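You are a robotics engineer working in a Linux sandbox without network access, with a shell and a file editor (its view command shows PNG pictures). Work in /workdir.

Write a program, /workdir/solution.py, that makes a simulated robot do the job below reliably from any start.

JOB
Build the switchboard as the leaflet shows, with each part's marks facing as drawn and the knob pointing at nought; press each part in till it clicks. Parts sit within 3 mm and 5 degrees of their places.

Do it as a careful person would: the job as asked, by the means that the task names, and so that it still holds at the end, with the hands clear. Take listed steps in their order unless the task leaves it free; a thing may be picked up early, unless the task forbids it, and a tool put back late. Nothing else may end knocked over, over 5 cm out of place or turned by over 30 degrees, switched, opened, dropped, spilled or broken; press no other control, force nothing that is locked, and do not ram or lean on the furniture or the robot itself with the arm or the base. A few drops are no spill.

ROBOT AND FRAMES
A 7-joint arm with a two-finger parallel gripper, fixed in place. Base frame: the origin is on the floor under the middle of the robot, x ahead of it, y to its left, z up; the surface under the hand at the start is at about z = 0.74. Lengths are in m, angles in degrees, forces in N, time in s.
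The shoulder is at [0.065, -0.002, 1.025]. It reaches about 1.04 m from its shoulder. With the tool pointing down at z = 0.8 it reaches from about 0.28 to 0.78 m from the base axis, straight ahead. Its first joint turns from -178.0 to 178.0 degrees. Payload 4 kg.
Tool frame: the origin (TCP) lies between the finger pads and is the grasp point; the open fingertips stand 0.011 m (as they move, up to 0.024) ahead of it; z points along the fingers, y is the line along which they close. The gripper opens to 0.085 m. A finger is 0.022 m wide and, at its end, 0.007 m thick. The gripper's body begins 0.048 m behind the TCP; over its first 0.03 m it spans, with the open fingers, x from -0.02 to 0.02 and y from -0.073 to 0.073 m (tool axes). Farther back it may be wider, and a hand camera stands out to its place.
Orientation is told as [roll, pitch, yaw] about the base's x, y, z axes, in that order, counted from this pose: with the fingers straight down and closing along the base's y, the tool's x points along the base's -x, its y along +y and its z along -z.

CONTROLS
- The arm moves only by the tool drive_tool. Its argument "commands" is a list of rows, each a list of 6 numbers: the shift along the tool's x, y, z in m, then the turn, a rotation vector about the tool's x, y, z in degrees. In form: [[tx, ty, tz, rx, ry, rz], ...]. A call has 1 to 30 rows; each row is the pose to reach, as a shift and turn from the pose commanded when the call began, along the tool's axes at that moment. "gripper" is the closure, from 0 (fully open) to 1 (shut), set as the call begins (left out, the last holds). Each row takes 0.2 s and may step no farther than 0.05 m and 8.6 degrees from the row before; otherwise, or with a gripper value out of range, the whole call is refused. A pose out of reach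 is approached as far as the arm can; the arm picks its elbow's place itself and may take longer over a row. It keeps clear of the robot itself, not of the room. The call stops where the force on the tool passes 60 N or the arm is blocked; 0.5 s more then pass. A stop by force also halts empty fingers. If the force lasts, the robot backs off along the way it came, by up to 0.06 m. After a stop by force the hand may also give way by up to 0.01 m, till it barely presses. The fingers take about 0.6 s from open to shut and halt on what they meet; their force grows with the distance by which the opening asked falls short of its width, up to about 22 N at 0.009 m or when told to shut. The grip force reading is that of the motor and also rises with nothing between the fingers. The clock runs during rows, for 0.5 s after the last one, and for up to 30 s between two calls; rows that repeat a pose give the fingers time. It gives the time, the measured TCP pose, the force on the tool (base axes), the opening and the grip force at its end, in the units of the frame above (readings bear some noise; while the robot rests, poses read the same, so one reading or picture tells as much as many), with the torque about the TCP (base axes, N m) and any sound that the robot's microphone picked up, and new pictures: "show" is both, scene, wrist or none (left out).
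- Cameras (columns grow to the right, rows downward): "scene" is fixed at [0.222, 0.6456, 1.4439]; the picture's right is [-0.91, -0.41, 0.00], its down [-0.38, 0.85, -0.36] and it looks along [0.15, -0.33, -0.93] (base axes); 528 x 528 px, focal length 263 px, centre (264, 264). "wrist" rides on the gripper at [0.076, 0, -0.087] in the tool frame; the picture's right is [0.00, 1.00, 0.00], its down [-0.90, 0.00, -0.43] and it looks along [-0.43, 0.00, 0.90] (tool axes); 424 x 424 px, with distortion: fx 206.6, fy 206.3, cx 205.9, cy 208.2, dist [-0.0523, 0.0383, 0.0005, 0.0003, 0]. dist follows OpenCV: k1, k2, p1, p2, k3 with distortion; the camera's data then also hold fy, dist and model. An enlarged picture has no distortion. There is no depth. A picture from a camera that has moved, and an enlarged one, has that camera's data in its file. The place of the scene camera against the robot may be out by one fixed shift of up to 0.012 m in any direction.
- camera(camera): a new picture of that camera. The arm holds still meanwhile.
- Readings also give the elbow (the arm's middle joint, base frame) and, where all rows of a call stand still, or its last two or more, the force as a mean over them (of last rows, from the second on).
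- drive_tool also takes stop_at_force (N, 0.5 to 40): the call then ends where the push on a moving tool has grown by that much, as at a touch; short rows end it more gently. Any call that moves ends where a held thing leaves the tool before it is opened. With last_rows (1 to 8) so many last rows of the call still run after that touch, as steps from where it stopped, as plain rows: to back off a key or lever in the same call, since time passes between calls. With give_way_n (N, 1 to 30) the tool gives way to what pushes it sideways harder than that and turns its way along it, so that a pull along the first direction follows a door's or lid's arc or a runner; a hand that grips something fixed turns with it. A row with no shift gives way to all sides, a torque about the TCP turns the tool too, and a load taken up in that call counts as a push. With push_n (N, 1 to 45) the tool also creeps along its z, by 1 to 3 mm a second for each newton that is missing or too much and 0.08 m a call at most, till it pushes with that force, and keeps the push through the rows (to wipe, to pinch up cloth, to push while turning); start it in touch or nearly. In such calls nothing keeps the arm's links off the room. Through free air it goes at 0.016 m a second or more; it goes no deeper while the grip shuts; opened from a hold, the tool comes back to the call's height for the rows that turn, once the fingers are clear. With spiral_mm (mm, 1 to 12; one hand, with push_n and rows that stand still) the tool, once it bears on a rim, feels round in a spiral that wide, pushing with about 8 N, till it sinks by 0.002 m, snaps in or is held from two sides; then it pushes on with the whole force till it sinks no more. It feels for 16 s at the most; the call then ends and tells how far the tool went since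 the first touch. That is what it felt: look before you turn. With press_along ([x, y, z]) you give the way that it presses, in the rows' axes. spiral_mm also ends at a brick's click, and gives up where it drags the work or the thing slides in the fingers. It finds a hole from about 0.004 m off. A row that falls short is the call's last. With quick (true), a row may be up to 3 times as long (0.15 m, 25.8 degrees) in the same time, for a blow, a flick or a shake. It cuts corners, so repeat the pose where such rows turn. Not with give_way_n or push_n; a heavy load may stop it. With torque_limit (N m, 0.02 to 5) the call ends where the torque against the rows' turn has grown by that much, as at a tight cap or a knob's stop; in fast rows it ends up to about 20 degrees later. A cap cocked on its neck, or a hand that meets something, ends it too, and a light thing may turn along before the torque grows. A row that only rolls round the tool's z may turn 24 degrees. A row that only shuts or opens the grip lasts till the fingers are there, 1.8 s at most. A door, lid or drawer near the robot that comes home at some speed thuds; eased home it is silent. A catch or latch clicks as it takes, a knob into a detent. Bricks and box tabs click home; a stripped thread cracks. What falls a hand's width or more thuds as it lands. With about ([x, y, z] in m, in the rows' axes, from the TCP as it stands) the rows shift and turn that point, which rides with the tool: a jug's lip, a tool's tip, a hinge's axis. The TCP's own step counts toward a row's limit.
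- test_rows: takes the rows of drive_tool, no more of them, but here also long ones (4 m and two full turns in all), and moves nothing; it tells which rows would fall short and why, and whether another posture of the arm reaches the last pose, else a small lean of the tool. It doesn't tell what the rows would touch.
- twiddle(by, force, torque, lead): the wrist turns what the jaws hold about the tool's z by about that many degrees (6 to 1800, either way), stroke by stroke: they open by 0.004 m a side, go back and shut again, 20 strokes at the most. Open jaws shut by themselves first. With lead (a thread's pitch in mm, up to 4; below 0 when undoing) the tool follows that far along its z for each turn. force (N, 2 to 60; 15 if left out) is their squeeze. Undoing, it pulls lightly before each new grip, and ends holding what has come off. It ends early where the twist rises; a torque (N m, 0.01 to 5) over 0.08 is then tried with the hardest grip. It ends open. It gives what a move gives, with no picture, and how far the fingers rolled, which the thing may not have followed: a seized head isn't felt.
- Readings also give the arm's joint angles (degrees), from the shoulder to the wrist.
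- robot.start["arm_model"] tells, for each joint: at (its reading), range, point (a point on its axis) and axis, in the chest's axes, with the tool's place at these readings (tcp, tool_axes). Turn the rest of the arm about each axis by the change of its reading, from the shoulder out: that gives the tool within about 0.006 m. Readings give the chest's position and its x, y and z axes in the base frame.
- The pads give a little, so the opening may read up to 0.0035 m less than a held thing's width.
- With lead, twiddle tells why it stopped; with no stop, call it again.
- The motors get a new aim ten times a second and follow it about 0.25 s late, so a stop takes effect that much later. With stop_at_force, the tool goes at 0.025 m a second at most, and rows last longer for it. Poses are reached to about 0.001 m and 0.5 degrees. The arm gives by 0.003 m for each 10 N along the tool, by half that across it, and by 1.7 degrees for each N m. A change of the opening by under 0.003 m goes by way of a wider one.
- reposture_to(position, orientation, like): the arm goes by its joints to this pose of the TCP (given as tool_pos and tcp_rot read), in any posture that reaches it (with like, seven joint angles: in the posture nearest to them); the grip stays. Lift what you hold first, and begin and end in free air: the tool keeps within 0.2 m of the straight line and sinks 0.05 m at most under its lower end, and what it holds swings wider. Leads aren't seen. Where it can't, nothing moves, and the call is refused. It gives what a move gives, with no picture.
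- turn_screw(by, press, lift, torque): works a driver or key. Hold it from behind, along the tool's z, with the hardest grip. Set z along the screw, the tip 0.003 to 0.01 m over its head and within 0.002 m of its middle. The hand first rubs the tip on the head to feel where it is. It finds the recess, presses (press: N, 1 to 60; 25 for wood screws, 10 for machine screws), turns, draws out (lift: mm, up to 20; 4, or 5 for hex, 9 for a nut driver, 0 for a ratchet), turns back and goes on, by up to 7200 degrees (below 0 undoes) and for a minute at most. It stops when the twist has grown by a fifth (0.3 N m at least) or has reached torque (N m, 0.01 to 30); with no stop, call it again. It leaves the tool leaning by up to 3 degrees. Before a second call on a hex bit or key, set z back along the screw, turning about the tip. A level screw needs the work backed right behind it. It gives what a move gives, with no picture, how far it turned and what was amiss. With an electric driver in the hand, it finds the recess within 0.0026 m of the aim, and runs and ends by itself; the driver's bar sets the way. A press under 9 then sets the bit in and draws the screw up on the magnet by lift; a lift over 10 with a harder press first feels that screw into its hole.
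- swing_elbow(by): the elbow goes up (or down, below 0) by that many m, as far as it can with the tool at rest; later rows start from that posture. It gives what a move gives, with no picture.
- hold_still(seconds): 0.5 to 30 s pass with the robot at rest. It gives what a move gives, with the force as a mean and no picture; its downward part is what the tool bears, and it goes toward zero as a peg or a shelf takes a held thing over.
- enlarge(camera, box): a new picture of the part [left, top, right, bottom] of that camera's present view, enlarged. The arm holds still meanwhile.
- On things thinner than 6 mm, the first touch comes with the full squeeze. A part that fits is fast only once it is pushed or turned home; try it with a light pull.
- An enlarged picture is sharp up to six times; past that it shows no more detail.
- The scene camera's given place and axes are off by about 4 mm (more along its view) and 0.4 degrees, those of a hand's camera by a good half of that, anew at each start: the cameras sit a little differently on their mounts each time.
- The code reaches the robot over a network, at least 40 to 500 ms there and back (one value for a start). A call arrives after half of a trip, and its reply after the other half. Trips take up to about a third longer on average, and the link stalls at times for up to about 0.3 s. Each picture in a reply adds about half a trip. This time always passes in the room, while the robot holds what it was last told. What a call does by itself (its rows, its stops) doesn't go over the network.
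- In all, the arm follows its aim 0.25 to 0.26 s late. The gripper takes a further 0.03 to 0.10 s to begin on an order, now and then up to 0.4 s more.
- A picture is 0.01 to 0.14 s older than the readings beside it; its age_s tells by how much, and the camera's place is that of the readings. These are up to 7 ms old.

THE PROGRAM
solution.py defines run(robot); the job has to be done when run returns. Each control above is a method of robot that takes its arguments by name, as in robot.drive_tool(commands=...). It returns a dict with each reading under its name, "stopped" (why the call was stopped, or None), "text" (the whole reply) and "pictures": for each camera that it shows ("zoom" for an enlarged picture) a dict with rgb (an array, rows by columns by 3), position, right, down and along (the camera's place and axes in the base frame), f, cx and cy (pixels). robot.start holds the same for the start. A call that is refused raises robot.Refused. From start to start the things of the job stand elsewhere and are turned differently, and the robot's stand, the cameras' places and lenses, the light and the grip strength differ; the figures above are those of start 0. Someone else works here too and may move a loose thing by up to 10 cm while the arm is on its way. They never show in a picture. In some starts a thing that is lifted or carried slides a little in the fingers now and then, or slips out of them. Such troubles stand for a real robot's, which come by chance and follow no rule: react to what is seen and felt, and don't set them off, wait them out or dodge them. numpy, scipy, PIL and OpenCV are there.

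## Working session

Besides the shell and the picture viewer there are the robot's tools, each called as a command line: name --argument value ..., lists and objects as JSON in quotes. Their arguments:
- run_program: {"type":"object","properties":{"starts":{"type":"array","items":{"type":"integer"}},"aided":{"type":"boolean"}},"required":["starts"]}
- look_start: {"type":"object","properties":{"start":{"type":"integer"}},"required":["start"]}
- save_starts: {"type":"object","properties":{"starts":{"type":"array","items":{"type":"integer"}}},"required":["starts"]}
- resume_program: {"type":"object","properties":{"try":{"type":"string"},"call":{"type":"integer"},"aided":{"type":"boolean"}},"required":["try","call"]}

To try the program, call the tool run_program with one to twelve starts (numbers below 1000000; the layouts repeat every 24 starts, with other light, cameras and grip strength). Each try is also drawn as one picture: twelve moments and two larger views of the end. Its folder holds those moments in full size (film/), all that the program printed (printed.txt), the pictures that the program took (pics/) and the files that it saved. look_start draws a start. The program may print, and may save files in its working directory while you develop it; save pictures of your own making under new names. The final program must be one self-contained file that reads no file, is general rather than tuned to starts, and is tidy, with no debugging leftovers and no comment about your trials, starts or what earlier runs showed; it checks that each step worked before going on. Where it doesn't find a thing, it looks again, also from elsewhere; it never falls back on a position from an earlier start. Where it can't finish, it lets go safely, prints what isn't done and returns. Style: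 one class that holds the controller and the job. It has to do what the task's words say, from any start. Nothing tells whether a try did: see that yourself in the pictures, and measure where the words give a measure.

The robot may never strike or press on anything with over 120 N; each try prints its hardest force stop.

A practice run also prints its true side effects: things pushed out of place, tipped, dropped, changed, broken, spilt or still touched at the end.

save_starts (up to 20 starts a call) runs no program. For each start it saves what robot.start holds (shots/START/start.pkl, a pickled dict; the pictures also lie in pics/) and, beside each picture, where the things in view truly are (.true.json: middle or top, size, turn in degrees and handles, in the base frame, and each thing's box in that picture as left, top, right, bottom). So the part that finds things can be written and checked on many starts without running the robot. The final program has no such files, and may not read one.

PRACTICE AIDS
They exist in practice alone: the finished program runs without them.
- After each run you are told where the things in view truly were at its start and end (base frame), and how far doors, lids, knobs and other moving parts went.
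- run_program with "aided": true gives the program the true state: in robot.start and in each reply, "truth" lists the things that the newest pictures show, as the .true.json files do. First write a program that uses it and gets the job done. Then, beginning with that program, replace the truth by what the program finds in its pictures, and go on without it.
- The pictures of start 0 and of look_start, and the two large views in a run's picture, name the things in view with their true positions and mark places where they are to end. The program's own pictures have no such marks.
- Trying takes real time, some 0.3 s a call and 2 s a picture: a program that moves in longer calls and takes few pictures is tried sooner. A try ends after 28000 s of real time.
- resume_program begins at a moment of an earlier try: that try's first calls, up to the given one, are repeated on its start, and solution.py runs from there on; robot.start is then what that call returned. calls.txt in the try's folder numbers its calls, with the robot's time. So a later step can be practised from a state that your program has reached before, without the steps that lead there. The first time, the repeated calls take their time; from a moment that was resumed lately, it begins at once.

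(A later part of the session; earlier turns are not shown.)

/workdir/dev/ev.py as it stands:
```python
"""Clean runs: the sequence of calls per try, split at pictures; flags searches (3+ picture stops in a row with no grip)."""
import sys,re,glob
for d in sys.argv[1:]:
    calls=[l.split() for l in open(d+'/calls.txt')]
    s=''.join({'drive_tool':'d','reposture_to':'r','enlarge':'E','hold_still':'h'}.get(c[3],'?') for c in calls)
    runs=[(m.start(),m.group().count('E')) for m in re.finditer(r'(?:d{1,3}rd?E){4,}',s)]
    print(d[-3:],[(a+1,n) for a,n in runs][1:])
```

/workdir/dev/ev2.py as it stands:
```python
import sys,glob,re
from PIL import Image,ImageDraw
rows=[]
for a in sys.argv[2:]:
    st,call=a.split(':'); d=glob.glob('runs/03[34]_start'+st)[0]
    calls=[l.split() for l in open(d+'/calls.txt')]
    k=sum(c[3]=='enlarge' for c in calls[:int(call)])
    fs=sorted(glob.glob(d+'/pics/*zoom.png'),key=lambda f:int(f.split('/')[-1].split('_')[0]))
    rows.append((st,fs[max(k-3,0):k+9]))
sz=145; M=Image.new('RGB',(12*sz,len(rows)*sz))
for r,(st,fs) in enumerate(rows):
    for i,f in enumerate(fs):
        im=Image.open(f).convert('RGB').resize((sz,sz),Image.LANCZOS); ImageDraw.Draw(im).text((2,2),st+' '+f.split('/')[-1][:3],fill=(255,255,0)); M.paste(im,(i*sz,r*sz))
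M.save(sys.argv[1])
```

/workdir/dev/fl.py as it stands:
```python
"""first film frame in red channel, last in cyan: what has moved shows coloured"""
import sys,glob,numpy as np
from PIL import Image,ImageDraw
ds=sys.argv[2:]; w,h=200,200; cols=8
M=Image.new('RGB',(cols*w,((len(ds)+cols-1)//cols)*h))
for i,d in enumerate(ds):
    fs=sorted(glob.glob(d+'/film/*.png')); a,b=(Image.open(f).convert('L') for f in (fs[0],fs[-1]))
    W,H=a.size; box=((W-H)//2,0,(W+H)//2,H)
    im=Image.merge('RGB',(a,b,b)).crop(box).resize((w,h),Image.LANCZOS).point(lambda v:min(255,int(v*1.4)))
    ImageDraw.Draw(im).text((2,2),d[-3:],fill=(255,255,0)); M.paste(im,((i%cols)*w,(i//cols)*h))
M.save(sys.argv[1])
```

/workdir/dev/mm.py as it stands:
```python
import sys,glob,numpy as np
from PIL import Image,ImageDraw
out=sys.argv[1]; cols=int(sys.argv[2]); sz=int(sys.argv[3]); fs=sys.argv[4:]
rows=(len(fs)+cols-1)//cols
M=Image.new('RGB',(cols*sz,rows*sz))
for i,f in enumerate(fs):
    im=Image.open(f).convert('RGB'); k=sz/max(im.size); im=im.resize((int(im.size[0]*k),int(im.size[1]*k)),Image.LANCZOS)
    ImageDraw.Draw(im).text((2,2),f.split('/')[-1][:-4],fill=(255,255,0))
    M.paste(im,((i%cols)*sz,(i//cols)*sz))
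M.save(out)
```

run_program --starts '[170,171,172,173,174,175,176,177,178,179,180,181]'

```text
start 170: the program ran to its end; ended at 1203 s after 677 calls; force stops 0; side effects: none; picture: runs/037_start170/film.png
truly, at the start (base frame, m): green earth terminal middle [0.874, -0.125, 0.748], turned 56.0 degrees; blue neutral terminal middle [0.505, -0.329, 0.748], turned 111.0 degrees; grid frame middle [0.792, 0.239, 0.745], turned -1.0 degrees; socket module middle [0.667, 0.406, 0.757], turned 54.0 degrees; rocker switch middle [0.582, 0.269, 0.759], turned -43.0 degrees; rocker switch middle [0.621, 0.196, 0.759], turned -93.0 degrees; fan regulator middle [0.491, 0.374, 0.762], turned 135.0 degrees; rocker switch middle [0.713, 0.127, 0.759], turned -89.0 degrees; rocker switch middle [0.347, 0.17, 0.759], turned 126.0 degrees; fuse module middle [0.465, 0.0, 0.757], turned 106.0 degrees; red indicator middle [0.46, -0.453, 0.759], turned 163.0 degrees; bell push middle [0.461, -0.047, 0.76], turned -100.0 degrees; usb module middle [0.776, 0.017, 0.757], turned -169.0 degrees; usb module middle [0.443, -0.133, 0.757], turned 133.0 degrees; rocker switch middle [0.556, 0.11, 0.759], turned -132.0 degrees; socket module middle [0.587, -0.318, 0.757], turned 173.0 degrees
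truly, at the end (base frame, m): grid frame middle [0.645, -0.05, 0.784], turned -90.0 degrees; socket module middle [0.607, -0.118, 0.781], turned -90.0 degrees; rocker switch middle [0.682, -0.107, 0.783], turned -90.0 degrees; rocker switch middle [0.682, -0.129, 0.783], turned -90.0 degrees; fan regulator middle [0.682, -0.073, 0.786], turned -90.0 degrees; rocker switch middle [0.607, -0.084, 0.783], turned -90.0 degrees; rocker switch middle [0.682, -0.017, 0.783], turned -90.0 degrees; fuse module middle [0.607, 0.028, 0.781], turned 90.0 degrees; red indicator middle [0.607, 0.006, 0.782], turned -90.0 degrees; bell push middle [0.607, -0.017, 0.783], turned -90.0 degrees; usb module middle [0.607, -0.039, 0.781], turned -90.0 degrees; usb module middle [0.607, -0.062, 0.781], turned -90.0 degrees; rocker switch middle [0.682, -0.039, 0.783], turned -90.0 degrees; socket module middle [0.682, 0.017, 0.781], turned -90.0 degrees; regulator knob middle [0.682, -0.073, 0.807], turned -89.0 degrees; fuse carrier middle [0.608, 0.028, 0.797], turned -90.0 degrees
The switchboard is built.

start 171: the program ran to its end; ended at 1129 s after 558 calls; force stops 0; side effects: none; picture: runs/037_start171/film.png
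truly, at the start (base frame, m): green earth terminal middle [0.767, -0.196, 0.748], turned -134.0 degrees; blue neutral terminal middle [0.72, -0.314, 0.748], turned 76.0 degrees; grid frame middle [0.785, 0.179, 0.745], turned 97.0 degrees; socket module middle [0.854, -0.069, 0.757], turned 160.0 degrees; rocker switch middle [0.511, 0.018, 0.759], turned -106.0 degrees; rocker switch middle [0.596, 0.112, 0.759], turned -104.0 degrees; fan regulator middle [0.492, -0.043, 0.762], turned 21.0 degrees; rocker switch middle [0.624, 0.052, 0.759], turned -75.0 degrees; rocker switch middle [0.361, 0.053, 0.759], turned 43.0 degrees; fuse module middle [0.396, 0.158, 0.757], turned -152.0 degrees; red indicator middle [0.543, -0.418, 0.759], turned -13.0 degrees; bell push middle [0.38, -0.279, 0.76], turned -109.0 degrees; usb module middle [0.469, -0.441, 0.757], turned 92.0 degrees; usb module middle [0.474, -0.208, 0.757], turned -142.0 degrees; rocker switch middle [0.4, -0.054, 0.759], turned -24.0 degrees; socket module middle [0.479, -0.284, 0.757], turned -50.0 degrees
truly, at the end (base frame, m): grid frame middle [0.645, -0.15, 0.784], turned -90.0 degrees; socket module middle [0.607, -0.217, 0.781], turned -90.0 degrees; rocker switch middle [0.682, -0.206, 0.783], turned -91.0 degrees; rocker switch middle [0.682, -0.229, 0.783], turned -90.0 degrees; fan regulator middle [0.682, -0.173, 0.786], turned -90.0 degrees; rocker switch middle [0.607, -0.184, 0.783], turned -90.0 degrees; rocker switch middle [0.683, -0.116, 0.783], turned -90.0 degrees; fuse module middle [0.608, -0.071, 0.781], turned 90.0 degrees; red indicator middle [0.608, -0.094, 0.782], turned 90.0 degrees; bell push middle [0.608, -0.116, 0.783], turned -90.0 degrees; usb module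 middle [0.608, -0.139, 0.781], turned -90.0 degrees; usb module middle [0.607, -0.161, 0.781], turned -90.0 degrees; rocker switch middle [0.683, -0.139, 0.783], turned -90.0 degrees; socket module middle [0.683, -0.083, 0.781], turned -90.0 degrees; regulator knob middle [0.682, -0.173, 0.807], turned -91.0 degrees; fuse carrier middle [0.608, -0.071, 0.797], turned 90.0 degrees
The switchboard is built.

start 172: the program ran to its end; ended at 899 s after 493 calls; force stops 0; side effects: none; picture: runs/037_start172/film.png
truly, at the start (base frame, m): green earth terminal middle [0.515, -0.117, 0.748], turned 39.0 degrees; blue neutral terminal middle [0.645, 0.221, 0.748], turned 25.0 degrees; grid frame middle [0.895, 0.126, 0.745], turned -173.0 degrees; socket module middle [0.563, 0.16, 0.757], turned 8.0 degrees; rocker switch middle [0.728, 0.051, 0.759], turned 87.0 degrees; rocker switch middle [0.523, -0.017, 0.759], turned -102.0 degrees; fan regulator middle [0.436, -0.099, 0.762], turned -179.0 degrees; rocker switch middle [0.638, 0.058, 0.759], turned -60.0 degrees; rocker switch middle [0.542, 0.063, 0.759], turned 162.0 degrees; fuse module middle [0.607, 0.318, 0.757], turned 34.0 degrees; red indicator middle [0.518, -0.425, 0.759], turned -176.0 degrees; bell push middle [0.789, -0.075, 0.76], turned -56.0 degrees; usb module middle [0.464, -0.298, 0.757], turned -49.0 degrees; usb module middle [0.517, -0.199, 0.757], turned -166.0 degrees; rocker switch middle [0.378, 0.065, 0.759], turned -86.0 degrees; socket module middle [0.621, -0.394, 0.757], turned -98.0 degrees
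truly, at the end (base frame, m): grid frame middle [0.645, -0.15, 0.784], turned -90.0 degrees; socket module middle [0.607, -0.218, 0.781], turned -90.0 degrees; rocker switch middle [0.682, -0.229, 0.783], turned -90.0 degrees; rocker switch middle [0.682, -0.139, 0.783], turned -90.0 degrees; fan regulator middle [0.682, -0.173, 0.786], turned -90.0 degrees; rocker switch middle [0.682, -0.207, 0.783], turned -90.0 degrees; rocker switch middle [0.607, -0.184, 0.783], turned -90.0 degrees; fuse module middle [0.607, -0.071, 0.781], turned -90.0 degrees; red indicator middle [0.607, -0.094, 0.782], turned -90.0 degrees; bell push middle [0.607, -0.116, 0.783], turned -90.0 degrees; usb module middle [0.607, -0.139, 0.781], turned -90.0 degrees; usb module middle [0.607, -0.161, 0.781], turned -90.0 degrees; rocker switch middle [0.682, -0.117, 0.783], turned -90.0 degrees; socket module middle [0.682, -0.083, 0.781], turned -90.0 degrees; regulator knob middle [0.682, -0.173, 0.807], turned -91.0 degrees; fuse carrier middle [0.608, -0.072, 0.797], turned -89.0 degrees
The switchboard is built.

start 173: the program ran to its end; ended at 1014 s after 534 calls; force stops 0; side effects: none; picture: runs/037_start173/film.png
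truly, at the start (base frame, m): green earth terminal middle [0.353, 0.182, 0.748], turned 70.0 degrees; blue neutral terminal middle [0.461, -0.042, 0.748], turned 19.0 degrees; grid frame middle [0.756, 0.324, 0.745], turned -95.0 degrees; socket module middle [0.805, 0.142, 0.757], turned -153.0 degrees; rocker switch middle [0.622, 0.316, 0.759], turned -82.0 degrees; rocker switch middle [0.606, 0.196, 0.759], turned -81.0 degrees; fan regulator middle [0.474, 0.135, 0.762], turned -81.0 degrees; rocker switch middle [0.516, 0.064, 0.759], turned -53.0 degrees; rocker switch middle [0.469, 0.34, 0.759], turned 141.0 degrees; fuse module middle [0.544, 0.411, 0.757], turned -93.0 degrees; red indicator middle [0.608, -0.176, 0.759], turned -103.0 degrees; bell push middle [0.461, -0.352, 0.76], turned -89.0 degrees; usb module middle [0.745, 0.041, 0.757], turned -90.0 degrees; usb module middle [0.468, -0.245, 0.757], turned 50.0 degrees; rocker switch middle [0.446, 0.216, 0.759], turned -12.0 degrees; socket module middle [0.55, -0.423, 0.757], turned 63.0 degrees
truly, at the end (base frame, m): grid frame middle [0.645, 0.0, 0.784], turned -90.0 degrees; socket module middle [0.607, -0.068, 0.781], turned -90.0 degrees; rocker switch middle [0.607, -0.034, 0.783], turned -90.0 degrees; rocker switch middle [0.682, -0.079, 0.783], turned -90.0 degrees; fan regulator middle [0.682, -0.023, 0.786], turned -90.0 degrees; rocker switch middle [0.683, 0.011, 0.783], turned -90.0 degrees; rocker switch middle [0.682, -0.057, 0.783], turned -90.0 degrees; fuse module middle [0.608, 0.079, 0.781], turned -90.0 degrees; red indicator middle [0.608, 0.056, 0.782], turned -90.0 degrees; bell push middle [0.608, 0.034, 0.783], turned -90.0 degrees; usb module middle [0.608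, 0.011, 0.781], turned -90.0 degrees; usb module middle [0.607, -0.011, 0.781], turned -89.0 degrees; rocker switch middle [0.683, 0.033, 0.783], turned -91.0 degrees; socket module middle [0.683, 0.067, 0.781], turned -90.0 degrees; regulator knob middle [0.682, -0.023, 0.807], turned -89.0 degrees; fuse carrier middle [0.608, 0.079, 0.797], turned -90.0 degrees
The switchboard is built.

start 174: the program ran to its end; ended at 819 s after 478 calls; force stops 0; side effects: none; picture: runs/037_start174/film.png
truly, at the start (base frame, m): green earth terminal middle [0.775, -0.186, 0.748], turned 135.0 degrees; blue neutral terminal middle [0.526, -0.323, 0.748], turned -42.0 degrees; grid frame middle [0.845, 0.196, 0.745], turned -169.0 degrees; socket module middle [0.662, 0.341, 0.757], turned 39.0 degrees; rocker switch middle [0.56, 0.082, 0.759], turned -109.0 degrees; rocker switch middle [0.666, 0.186, 0.759], turned -97.0 degrees; fan regulator middle [0.488, -0.044, 0.762], turned 105.0 degrees; rocker switch middle [0.662, 0.081, 0.759], turned -103.0 degrees; rocker switch middle [0.368, 0.151, 0.759], turned 41.0 degrees; fuse module middle [0.48, -0.203, 0.757], turned 84.0 degrees; red indicator middle [0.545, -0.259, 0.759], turned -28.0 degrees; bell push middle [0.397, -0.164, 0.76], turned 74.0 degrees; usb module middle [0.47, -0.108, 0.757], turned 60.0 degrees; usb module middle [0.401, -0.451, 0.757], turned 53.0 degrees; rocker switch middle [0.365, 0.027, 0.759], turned -2.0 degrees; socket module middle [0.623, -0.407, 0.757], turned 85.0 degrees
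truly, at the end (base frame, m): grid frame middle [0.645, -0.1, 0.784], turned -90.0 degrees; socket module middle [0.682, -0.033, 0.781], turned -90.0 degrees; rocker switch middle [0.682, -0.157, 0.783], turned -90.0 degrees; rocker switch middle [0.607, -0.134, 0.783], turned -90.0 degrees; fan regulator middle [0.682, -0.123, 0.786], turned -90.0 degrees; rocker switch middle [0.682, -0.179, 0.783], turned -90.0 degrees; rocker switch middle [0.682, -0.089, 0.783], turned -89.0 degrees; fuse module middle [0.607, -0.021, 0.781], turned 90.0 degrees; red indicator middle [0.607, -0.044, 0.782], turned -90.0 degrees; bell push middle [0.607, -0.066, 0.783], turned 90.0 degrees; usb module middle [0.607, -0.111, 0.781], turned -90.0 degrees; usb module middle [0.607, -0.089, 0.781], turned -90.0 degrees; rocker switch middle [0.682, -0.067, 0.783], turned -90.0 degrees; socket module middle [0.607, -0.168, 0.781], turned -90.0 degrees; regulator knob middle [0.682, -0.123, 0.807], turned -91.0 degrees; fuse carrier middle [0.608, -0.021, 0.797], turned -90.0 degrees
The switchboard is built.

start 175: the program ran to its end; ended at 1090 s after 537 calls; force stops 0; side effects: none; picture: runs/037_start175/film.png
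truly, at the start (base frame, m): green earth terminal middle [0.624, -0.336, 0.748], turned 147.0 degrees; blue neutral terminal middle [0.53, -0.013, 0.748], turned 94.0 degrees; grid frame middle [0.754, 0.116, 0.745], turned -89.0 degrees; socket module middle [0.746, 0.319, 0.757], turned -99.0 degrees; rocker switch middle [0.553, 0.119, 0.759], turned -81.0 degrees; rocker switch middle [0.559, 0.056, 0.759], turned -89.0 degrees; fan regulator middle [0.554, 0.179, 0.762], turned -67.0 degrees; rocker switch middle [0.628, 0.049, 0.759], turned 148.0 degrees; rocker switch middle [0.405, 0.208, 0.759], turned -149.0 degrees; fuse module middle [0.408, -0.103, 0.757], turned 51.0 degrees; red indicator middle [0.61, -0.424, 0.759], turned 100.0 degrees; bell push middle [0.4, -0.225, 0.76], turned 178.0 degrees; usb module middle [0.448, -0.011, 0.757], turned 160.0 degrees; usb module middle [0.519, -0.164, 0.757], turned 70.0 degrees; rocker switch middle [0.43, 0.122, 0.759], turned -53.0 degrees; socket module middle [0.497, -0.4, 0.757], turned 127.0 degrees
truly, at the end (base frame, m): grid frame middle [0.645, -0.15, 0.784], turned -90.0 degrees; socket module middle [0.607, -0.218, 0.781], turned -90.0 degrees; rocker switch middle [0.682, -0.229, 0.783], turned -90.0 degrees; rocker switch middle [0.682, -0.207, 0.783], turned -90.0 degrees; fan regulator middle [0.682, -0.173, 0.786], turned -90.0 degrees; rocker switch middle [0.607, -0.184, 0.783], turned -90.0 degrees; rocker switch middle [0.682, -0.139, 0.783], turned -90.0 degrees; fuse module middle [0.607, -0.071, 0.781], turned 90.0 degrees; red indicator middle [0.607, -0.094, 0.782], turned 91.0 degrees; bell push middle [0.607, -0.116, 0.783], turned -90.0 degrees; usb module middle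 [0.607, -0.161, 0.781], turned -90.0 degrees; usb module middle [0.607, -0.139, 0.781], turned -90.0 degrees; rocker switch middle [0.682, -0.117, 0.783], turned -90.0 degrees; socket module middle [0.682, -0.083, 0.781], turned -90.0 degrees; regulator knob middle [0.682, -0.173, 0.807], turned -90.0 degrees; fuse carrier middle [0.607, -0.071, 0.797], turned 90.0 degrees
The switchboard is built.

start 176: the program ran to its end; ended at 1074 s after 578 calls; force stops 0; side effects: none; picture: runs/037_start176/film.png
truly, at the start (base frame, m): green earth terminal middle [0.54, -0.112, 0.748], turned -65.0 degrees; blue neutral terminal middle [0.779, -0.103, 0.748], turned -68.0 degrees; grid frame middle [0.767, 0.248, 0.745], turned 88.0 degrees; socket module middle [0.446, 0.427, 0.757], turned -49.0 degrees; rocker switch middle [0.541, 0.273, 0.759], turned 104.0 degrees; rocker switch middle [0.627, 0.231, 0.759], turned -99.0 degrees; fan regulator middle [0.672, 0.448, 0.762], turned 100.0 degrees; rocker switch middle [0.604, 0.163, 0.759], turned 77.0 degrees; rocker switch middle [0.373, 0.245, 0.759], turned -35.0 degrees; fuse module middle [0.381, -0.005, 0.757], turned 0.0 degrees; red indicator middle [0.456, -0.317, 0.759], turned 69.0 degrees; bell push middle [0.738, 0.047, 0.76], turned 166.0 degrees; usb module middle [0.521, 0.069, 0.757], turned 164.0 degrees; usb module middle [0.843, 0.006, 0.757], turned 101.0 degrees; rocker switch middle [0.367, 0.165, 0.759], turned 48.0 degrees; socket module middle [0.593, -0.301, 0.757], turned -33.0 degrees
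truly, at the end (base frame, m): grid frame middle [0.645, 0.0, 0.784], turned -90.0 degrees; socket module middle [0.682, 0.067, 0.781], turned -90.0 degrees; rocker switch middle [0.683, -0.057, 0.783], turned -90.0 degrees; rocker switch middle [0.608, -0.034, 0.783], turned -90.0 degrees; fan regulator middle [0.683, -0.023, 0.786], turned -90.0 degrees; rocker switch middle [0.683, -0.079, 0.783], turned -90.0 degrees; rocker switch middle [0.682, 0.011, 0.783], turned -90.0 degrees; fuse module middle [0.607, 0.078, 0.781], turned 89.0 degrees; red indicator middle [0.607, 0.056, 0.782], turned 90.0 degrees; bell push middle [0.607, 0.033, 0.783], turned 90.0 degrees; usb module middle [0.608, -0.012, 0.781], turned -90.0 degrees; usb module middle [0.607, 0.011, 0.781], turned -90.0 degrees; rocker switch middle [0.682, 0.033, 0.783], turned -90.0 degrees; socket module middle [0.608, -0.068, 0.781], turned -90.0 degrees; regulator knob middle [0.683, -0.023, 0.807], turned -91.0 degrees; fuse carrier middle [0.608, 0.078, 0.797], turned -90.0 degrees
The switchboard is built.

start 177: the program ran to its end; ended at 890 s after 507 calls; force stops 0; side effects: none; picture: runs/037_start177/film.png
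truly, at the start (base frame, m): green earth terminal middle [0.441, -0.452, 0.748], turned -38.0 degrees; blue neutral terminal middle [0.509, 0.071, 0.748], turned 47.0 degrees; grid frame middle [0.82, 0.296, 0.745], turned -88.0 degrees; socket module middle [0.368, 0.182, 0.757], turned -86.0 degrees; rocker switch middle [0.687, 0.098, 0.759], turned -82.0 degrees; rocker switch middle [0.617, 0.138, 0.759], turned 115.0 degrees; fan regulator middle [0.534, 0.354, 0.762], turned -87.0 degrees; rocker switch middle [0.606, 0.078, 0.759], turned 164.0 degrees; rocker switch middle [0.387, 0.08, 0.759], turned -116.0 degrees; fuse module middle [0.58, 0.21, 0.757], turned -60.0 degrees; red indicator middle [0.64, -0.387, 0.759], turned -93.0 degrees; bell push middle [0.768, -0.065, 0.76], turned 174.0 degrees; usb module middle [0.586, -0.532, 0.757], turned 52.0 degrees; usb module middle [0.776, -0.191, 0.757], turned 161.0 degrees; rocker switch middle [0.534, 0.151, 0.759], turned -84.0 degrees; socket module middle [0.477, -0.146, 0.757], turned -136.0 degrees
truly, at the end (base frame, m): grid frame middle [0.645, -0.1, 0.784], turned -90.0 degrees; socket module middle [0.607, -0.168, 0.781], turned -90.0 degrees; rocker switch middle [0.607, -0.134, 0.783], turned -90.0 degrees; rocker switch middle [0.682, -0.179, 0.783], turned -90.0 degrees; fan regulator middle [0.682, -0.123, 0.786], turned -90.0 degrees; rocker switch middle [0.682, -0.157, 0.783], turned -90.0 degrees; rocker switch middle [0.682, -0.067, 0.783], turned -90.0 degrees; fuse module middle [0.608, -0.021, 0.781], turned -90.0 degrees; red indicator middle [0.607, -0.044, 0.782], turned -90.0 degrees; bell push middle [0.607, -0.066, 0.783], turned 90.0 degrees; usb module middle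 [0.607, -0.089, 0.781], turned -90.0 degrees; usb module middle [0.607, -0.111, 0.781], turned -90.0 degrees; rocker switch middle [0.682, -0.089, 0.783], turned -90.0 degrees; socket module middle [0.683, -0.033, 0.781], turned -90.0 degrees; regulator knob middle [0.682, -0.123, 0.807], turned -89.0 degrees; fuse carrier middle [0.607, -0.021, 0.797], turned -90.0 degrees
The switchboard is built.

start 178: the program ran to its end; ended at 1123 s after 523 calls; force stops 0; side effects: none; picture: runs/037_start178/film.png
truly, at the start (base frame, m): green earth terminal middle [0.433, -0.25, 0.748], turned 109.0 degrees; blue neutral terminal middle [0.425, -0.333, 0.748], turned 34.0 degrees; grid frame middle [0.767, 0.242, 0.745], turned 92.0 degrees; socket module middle [0.559, 0.232, 0.757], turned -1.0 degrees; rocker switch middle [0.552, 0.127, 0.759], turned -92.0 degrees; rocker switch middle [0.593, 0.173, 0.759], turned -102.0 degrees; fan regulator middle [0.552, 0.361, 0.762], turned -165.0 degrees; rocker switch middle [0.577, 0.079, 0.759], turned 62.0 degrees; rocker switch middle [0.447, 0.192, 0.759], turned -102.0 degrees; fuse module middle [0.37, -0.074, 0.757], turned 85.0 degrees; red indicator middle [0.624, -0.32, 0.759], turned 39.0 degrees; bell push middle [0.469, -0.173, 0.76], turned 20.0 degrees; usb module middle [0.843, -0.221, 0.757], turned 61.0 degrees; usb module middle [0.518, -0.362, 0.757], turned 148.0 degrees; rocker switch middle [0.375, 0.02, 0.759], turned -147.0 degrees; socket module middle [0.561, -0.286, 0.757], turned 95.0 degrees
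truly, at the end (base frame, m): grid frame middle [0.645, -0.1, 0.784], turned -90.0 degrees; socket module middle [0.607, -0.168, 0.781], turned -90.0 degrees; rocker switch middle [0.682, -0.089, 0.783], turned -90.0 degrees; rocker switch middle [0.682, -0.179, 0.783], turned -90.0 degrees; fan regulator middle [0.682, -0.123, 0.786], turned -90.0 degrees; rocker switch middle [0.682, -0.157, 0.783], turned -90.0 degrees; rocker switch middle [0.682, -0.067, 0.783], turned -90.0 degrees; fuse module middle [0.607, -0.021, 0.781], turned 90.0 degrees; red indicator middle [0.607, -0.044, 0.782], turned 90.0 degrees; bell push middle [0.607, -0.066, 0.783], turned 90.0 degrees; usb module middle [0.607, -0.089, 0.781], turned -90.0 degrees; usb module middle [0.607, -0.111, 0.781], turned -90.0 degrees; rocker switch middle [0.607, -0.134, 0.783], turned -90.0 degrees; socket module middle [0.682, -0.033, 0.781], turned -90.0 degrees; regulator knob middle [0.682, -0.123, 0.807], turned -89.0 degrees; fuse carrier middle [0.607, -0.022, 0.797], turned -90.0 degrees
The switchboard is built.

start 179: the program ran to its end; ended at 825 s after 494 calls; force stops 0; side effects: none; picture: runs/037_start179/film.png
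truly, at the start (base frame, m): green earth terminal middle [0.499, -0.108, 0.748], turned 67.0 degrees; blue neutral terminal middle [0.556, -0.038, 0.748], turned -38.0 degrees; grid frame middle [0.834, 0.2, 0.745], turned -89.0 degrees; socket module middle [0.507, 0.275, 0.757], turned 147.0 degrees; rocker switch middle [0.714, 0.187, 0.759], turned -84.0 degrees; rocker switch middle [0.643, 0.134, 0.759], turned -90.0 degrees; fan regulator middle [0.685, 0.245, 0.762], turned 101.0 degrees; rocker switch middle [0.711, 0.069, 0.759], turned -109.0 degrees; rocker switch middle [0.588, 0.24, 0.759], turned 154.0 degrees; fuse module middle [0.472, -0.004, 0.757], turned -82.0 degrees; red indicator middle [0.533, -0.526, 0.759], turned 50.0 degrees; bell push middle [0.48, -0.32, 0.76], turned -104.0 degrees; usb module middle [0.831, -0.039, 0.757], turned -20.0 degrees; usb module middle [0.534, -0.426, 0.757], turned 28.0 degrees; rocker switch middle [0.576, 0.04, 0.759], turned -17.0 degrees; socket module middle [0.532, -0.214, 0.757], turned -85.0 degrees
truly, at the end (base frame, m): grid frame middle [0.695, -0.1, 0.784], turned -90.0 degrees; socket module middle [0.657, -0.168, 0.781], turned -90.0 degrees; rocker switch middle [0.657, -0.134, 0.783], turned -90.0 degrees; rocker switch middle [0.732, -0.157, 0.783], turned -90.0 degrees; fan regulator middle [0.732, -0.123, 0.786], turned -90.0 degrees; rocker switch middle [0.732, -0.179, 0.783], turned -90.0 degrees; rocker switch middle [0.732, -0.089, 0.783], turned -90.0 degrees; fuse module middle [0.657, -0.022, 0.781], turned -90.0 degrees; red indicator middle [0.657, -0.044, 0.782], turned 90.0 degrees; bell push middle [0.657, -0.067, 0.783], turned -90.0 degrees; usb module middle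 [0.657, -0.089, 0.781], turned -90.0 degrees; usb module middle [0.657, -0.112, 0.781], turned -90.0 degrees; rocker switch middle [0.732, -0.067, 0.783], turned -90.0 degrees; socket module middle [0.732, -0.033, 0.781], turned -90.0 degrees; regulator knob middle [0.732, -0.123, 0.807], turned -89.0 degrees; fuse carrier middle [0.658, -0.022, 0.797], turned -90.0 degrees
The switchboard is built.

start 180: the program ran to its end; ended at 942 s after 561 calls; force stops 0; side effects: none; picture: runs/037_start180/film.png
truly, at the start (base frame, m): green earth terminal middle [0.475, -0.229, 0.748], turned -79.0 degrees; blue neutral terminal middle [0.406, 0.072, 0.748], turned -73.0 degrees; grid frame middle [0.792, 0.136, 0.745], turned -75.0 degrees; socket module middle [0.375, -0.08, 0.757], turned 87.0 degrees; rocker switch middle [0.561, 0.06, 0.759], turned -106.0 degrees; rocker switch middle [0.608, -0.002, 0.759], turned -83.0 degrees; fan regulator middle [0.628, 0.177, 0.762], turned 4.0 degrees; rocker switch middle [0.672, -0.029, 0.759], turned 92.0 degrees; rocker switch middle [0.548, 0.141, 0.759], turned 151.0 degrees; fuse module middle [0.484, -0.079, 0.757], turned -63.0 degrees; red indicator middle [0.512, -0.145, 0.759], turned 151.0 degrees; bell push middle [0.462, -0.304, 0.76], turned 129.0 degrees; usb module middle [0.638, -0.546, 0.757], turned 96.0 degrees; usb module middle [0.652, -0.474, 0.757], turned -168.0 degrees; rocker switch middle [0.627, 0.07, 0.759], turned -37.0 degrees; socket module middle [0.612, -0.396, 0.757], turned 64.0 degrees
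truly, at the end (base frame, m): grid frame middle [0.645, -0.2, 0.784], turned -90.0 degrees; socket module middle [0.682, -0.133, 0.781], turned -90.0 degrees; rocker switch middle [0.682, -0.166, 0.783], turned -90.0 degrees; rocker switch middle [0.683, -0.256, 0.783], turned -90.0 degrees; fan regulator middle [0.682, -0.223, 0.786], turned -90.0 degrees; rocker switch middle [0.607, -0.234, 0.783], turned -90.0 degrees; rocker switch middle [0.682, -0.189, 0.783], turned -89.0 degrees; fuse module middle [0.607, -0.122, 0.781], turned -90.0 degrees; red indicator middle [0.607, -0.144, 0.782], turned 91.0 degrees; bell push middle [0.607, -0.167, 0.783], turned 90.0 degrees; usb module middle [0.607, -0.189, 0.781], turned -90.0 degrees; usb module middle [0.607, -0.212, 0.781], turned -90.0 degrees; rocker switch middle [0.683, -0.279, 0.783], turned -90.0 degrees; socket module middle [0.608, -0.268, 0.781], turned -90.0 degrees; regulator knob middle [0.682, -0.223, 0.807], turned -90.0 degrees; fuse carrier middle [0.608, -0.122, 0.797], turned -90.0 degrees
The switchboard is built.

start 181: the program ran to its end; ended at 971 s after 543 calls; force stops 0; side effects: none; picture: runs/037_start181/film.png
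truly, at the start (base frame, m): green earth terminal middle [0.419, -0.061, 0.748], turned -132.0 degrees; blue neutral terminal middle [0.488, -0.053, 0.748], turned -40.0 degrees; grid frame middle [0.77, 0.342, 0.745], turned 90.0 degrees; socket module middle [0.496, 0.451, 0.757], turned -114.0 degrees; rocker switch middle [0.649, 0.36, 0.759], turned 123.0 degrees; rocker switch middle [0.67, 0.17, 0.759], turned -103.0 degrees; fan regulator middle [0.602, 0.457, 0.762], turned -132.0 degrees; rocker switch middle [0.572, 0.193, 0.759], turned 75.0 degrees; rocker switch middle [0.636, 0.241, 0.759], turned -164.0 degrees; fuse module middle [0.447, 0.187, 0.757], turned 79.0 degrees; red indicator middle [0.807, -0.092, 0.759], turned -129.0 degrees; bell push middle [0.45, 0.106, 0.76], turned 6.0 degrees; usb module middle [0.504, 0.054, 0.757], turned 144.0 degrees; usb module middle [0.497, -0.233, 0.757], turned -60.0 degrees; rocker switch middle [0.567, 0.266, 0.759], turned -83.0 degrees; socket module middle [0.373, -0.271, 0.757], turned -39.0 degrees
truly, at the end (base frame, m): grid frame middle [0.645, 0.0, 0.784], turned -90.0 degrees; socket module middle [0.607, -0.068, 0.781], turned -90.0 degrees; rocker switch middle [0.607, -0.034, 0.783], turned -90.0 degrees; rocker switch middle [0.682, -0.079, 0.783], turned -90.0 degrees; fan regulator middle [0.682, -0.023, 0.786], turned -90.0 degrees; rocker switch middle [0.683, 0.033, 0.783], turned -90.0 degrees; rocker switch middle [0.682, -0.057, 0.783], turned -91.0 degrees; fuse module middle [0.608, 0.079, 0.781], turned 90.0 degrees; red indicator middle [0.608, 0.056, 0.782], turned -90.0 degrees; bell push middle [0.608, 0.034, 0.783], turned -90.0 degrees; usb module middle [0.607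, -0.011, 0.781], turned -90.0 degrees; usb module middle [0.608, 0.011, 0.781], turned -90.0 degrees; rocker switch middle [0.683, 0.011, 0.783], turned -90.0 degrees; socket module middle [0.683, 0.067, 0.781], turned -90.0 degrees; regulator knob middle [0.682, -0.023, 0.807], turned -89.0 degrees; fuse carrier middle [0.608, 0.079, 0.797], turned -89.0 degrees
The switchboard is built.
```

```bash
cd /workdir; cmp solution.py dev/sol_036.py && echo same; python3 dev/ev.py runs/037_*; python3 dev/fl.py dev/a.png runs/037_*; python3 dev/mm.py dev/b.png 4 400 $(for d in runs/037_*; do ls $d/pics/*zoom.png | sort -V | tail -1; done)
```

```text
same
170 [(131, 7), (267, 7), (614, 6)]
171 []
172 []
173 [(330, 4)]
174 []
175 [(456, 4)]
176 [(494, 5)]
177 []
178 []
179 []
180 []
181 []
```

View /workdir/dev/a.png

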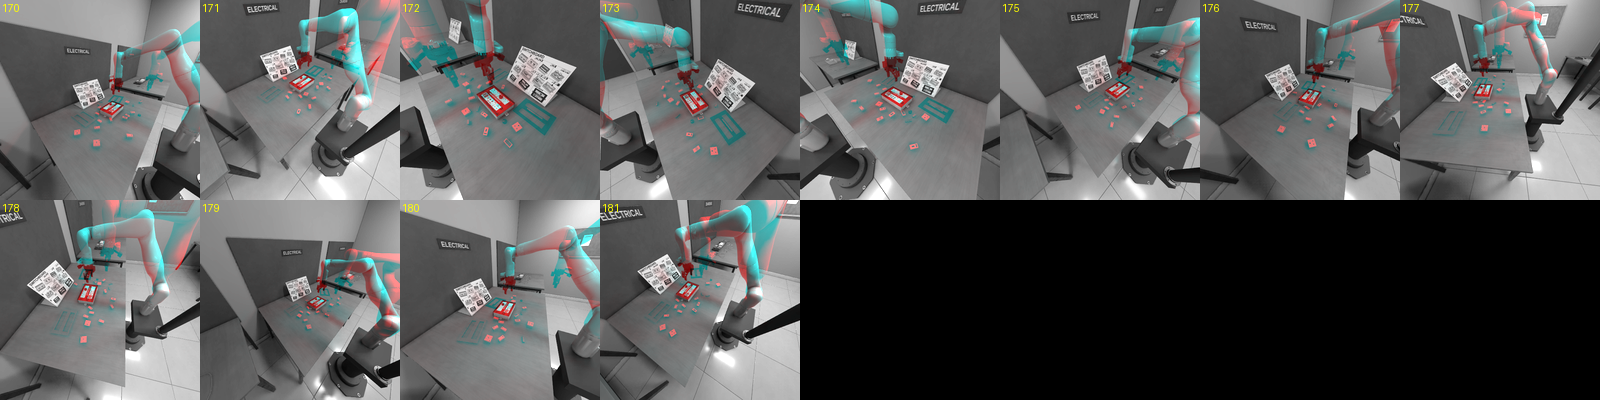

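View /workdir/dev/b.png

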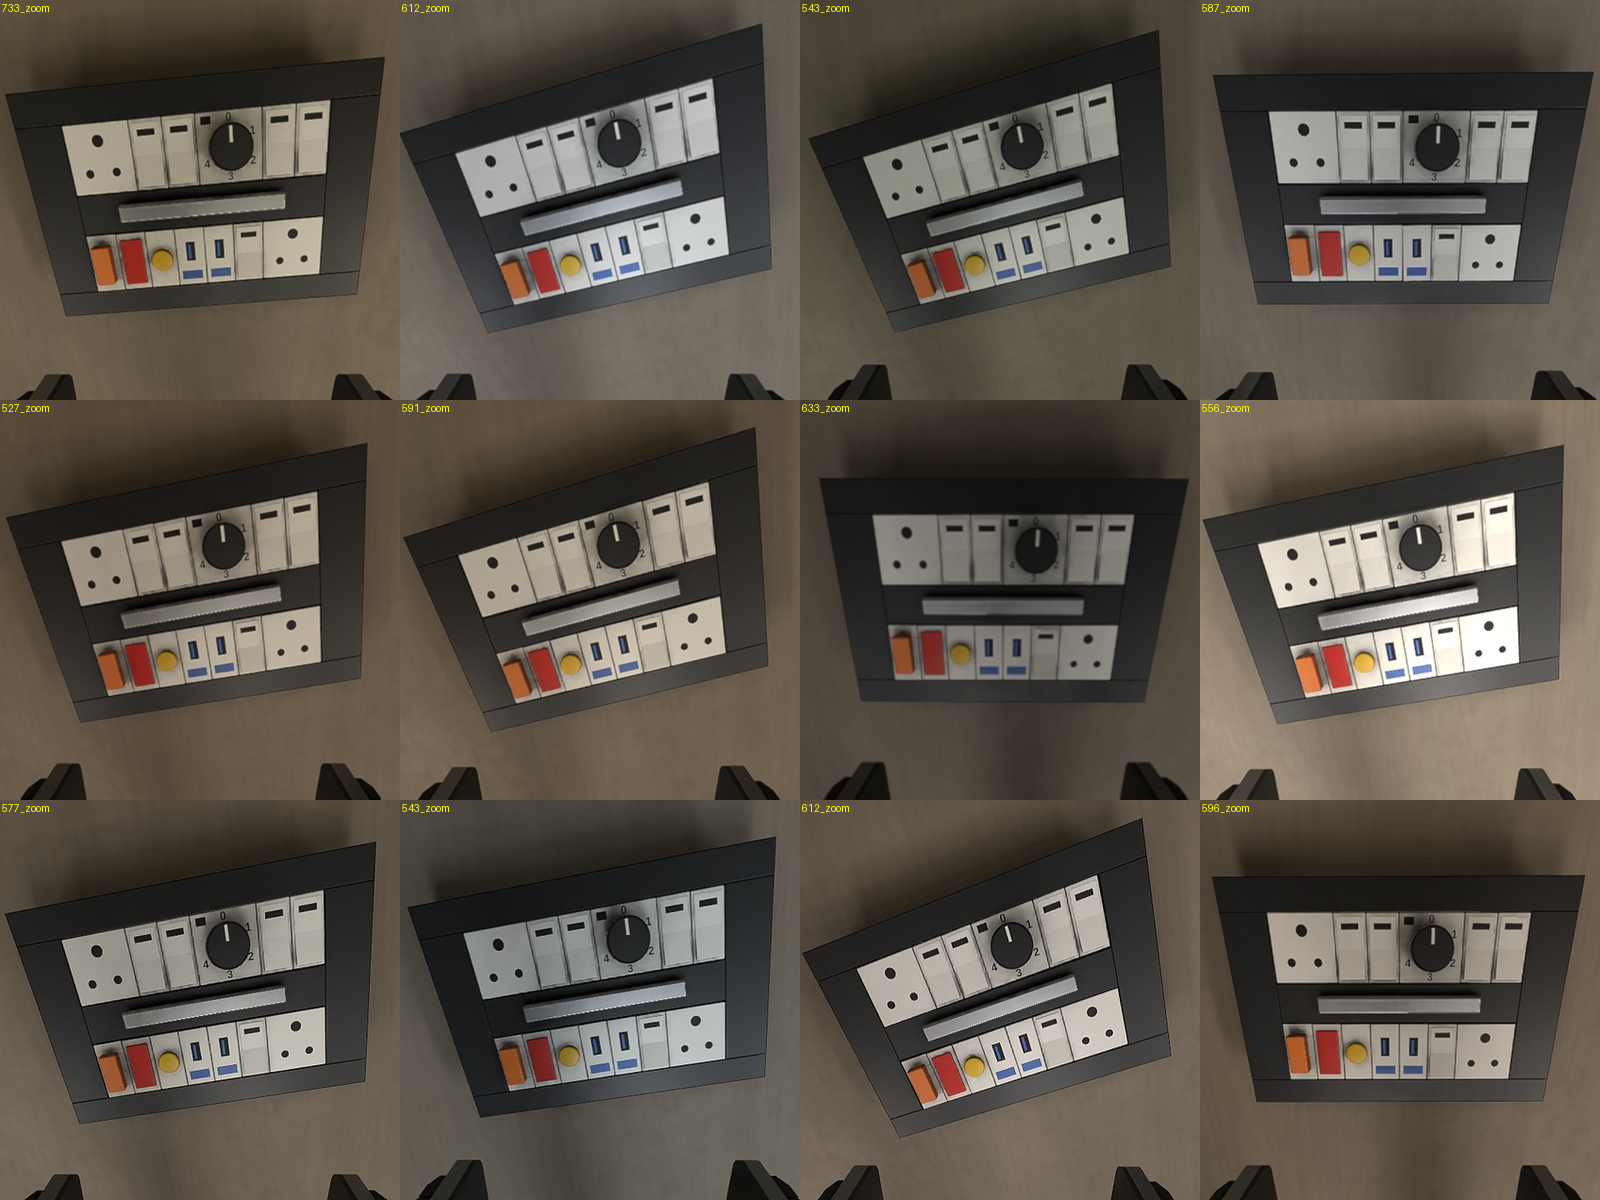

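```bash
cd /workdir; sed -i 's/03\[34\]/03[67]/' dev/ev2.py; python3 dev/ev2.py dev/a.png 160:450 161:421 163:484 163:509 164:365 165:362 165:557; python3 dev/ev2.py dev/b.png 170:131 170:267 170:614 173:330 175:456 176:494
```

```text
(no output)
```

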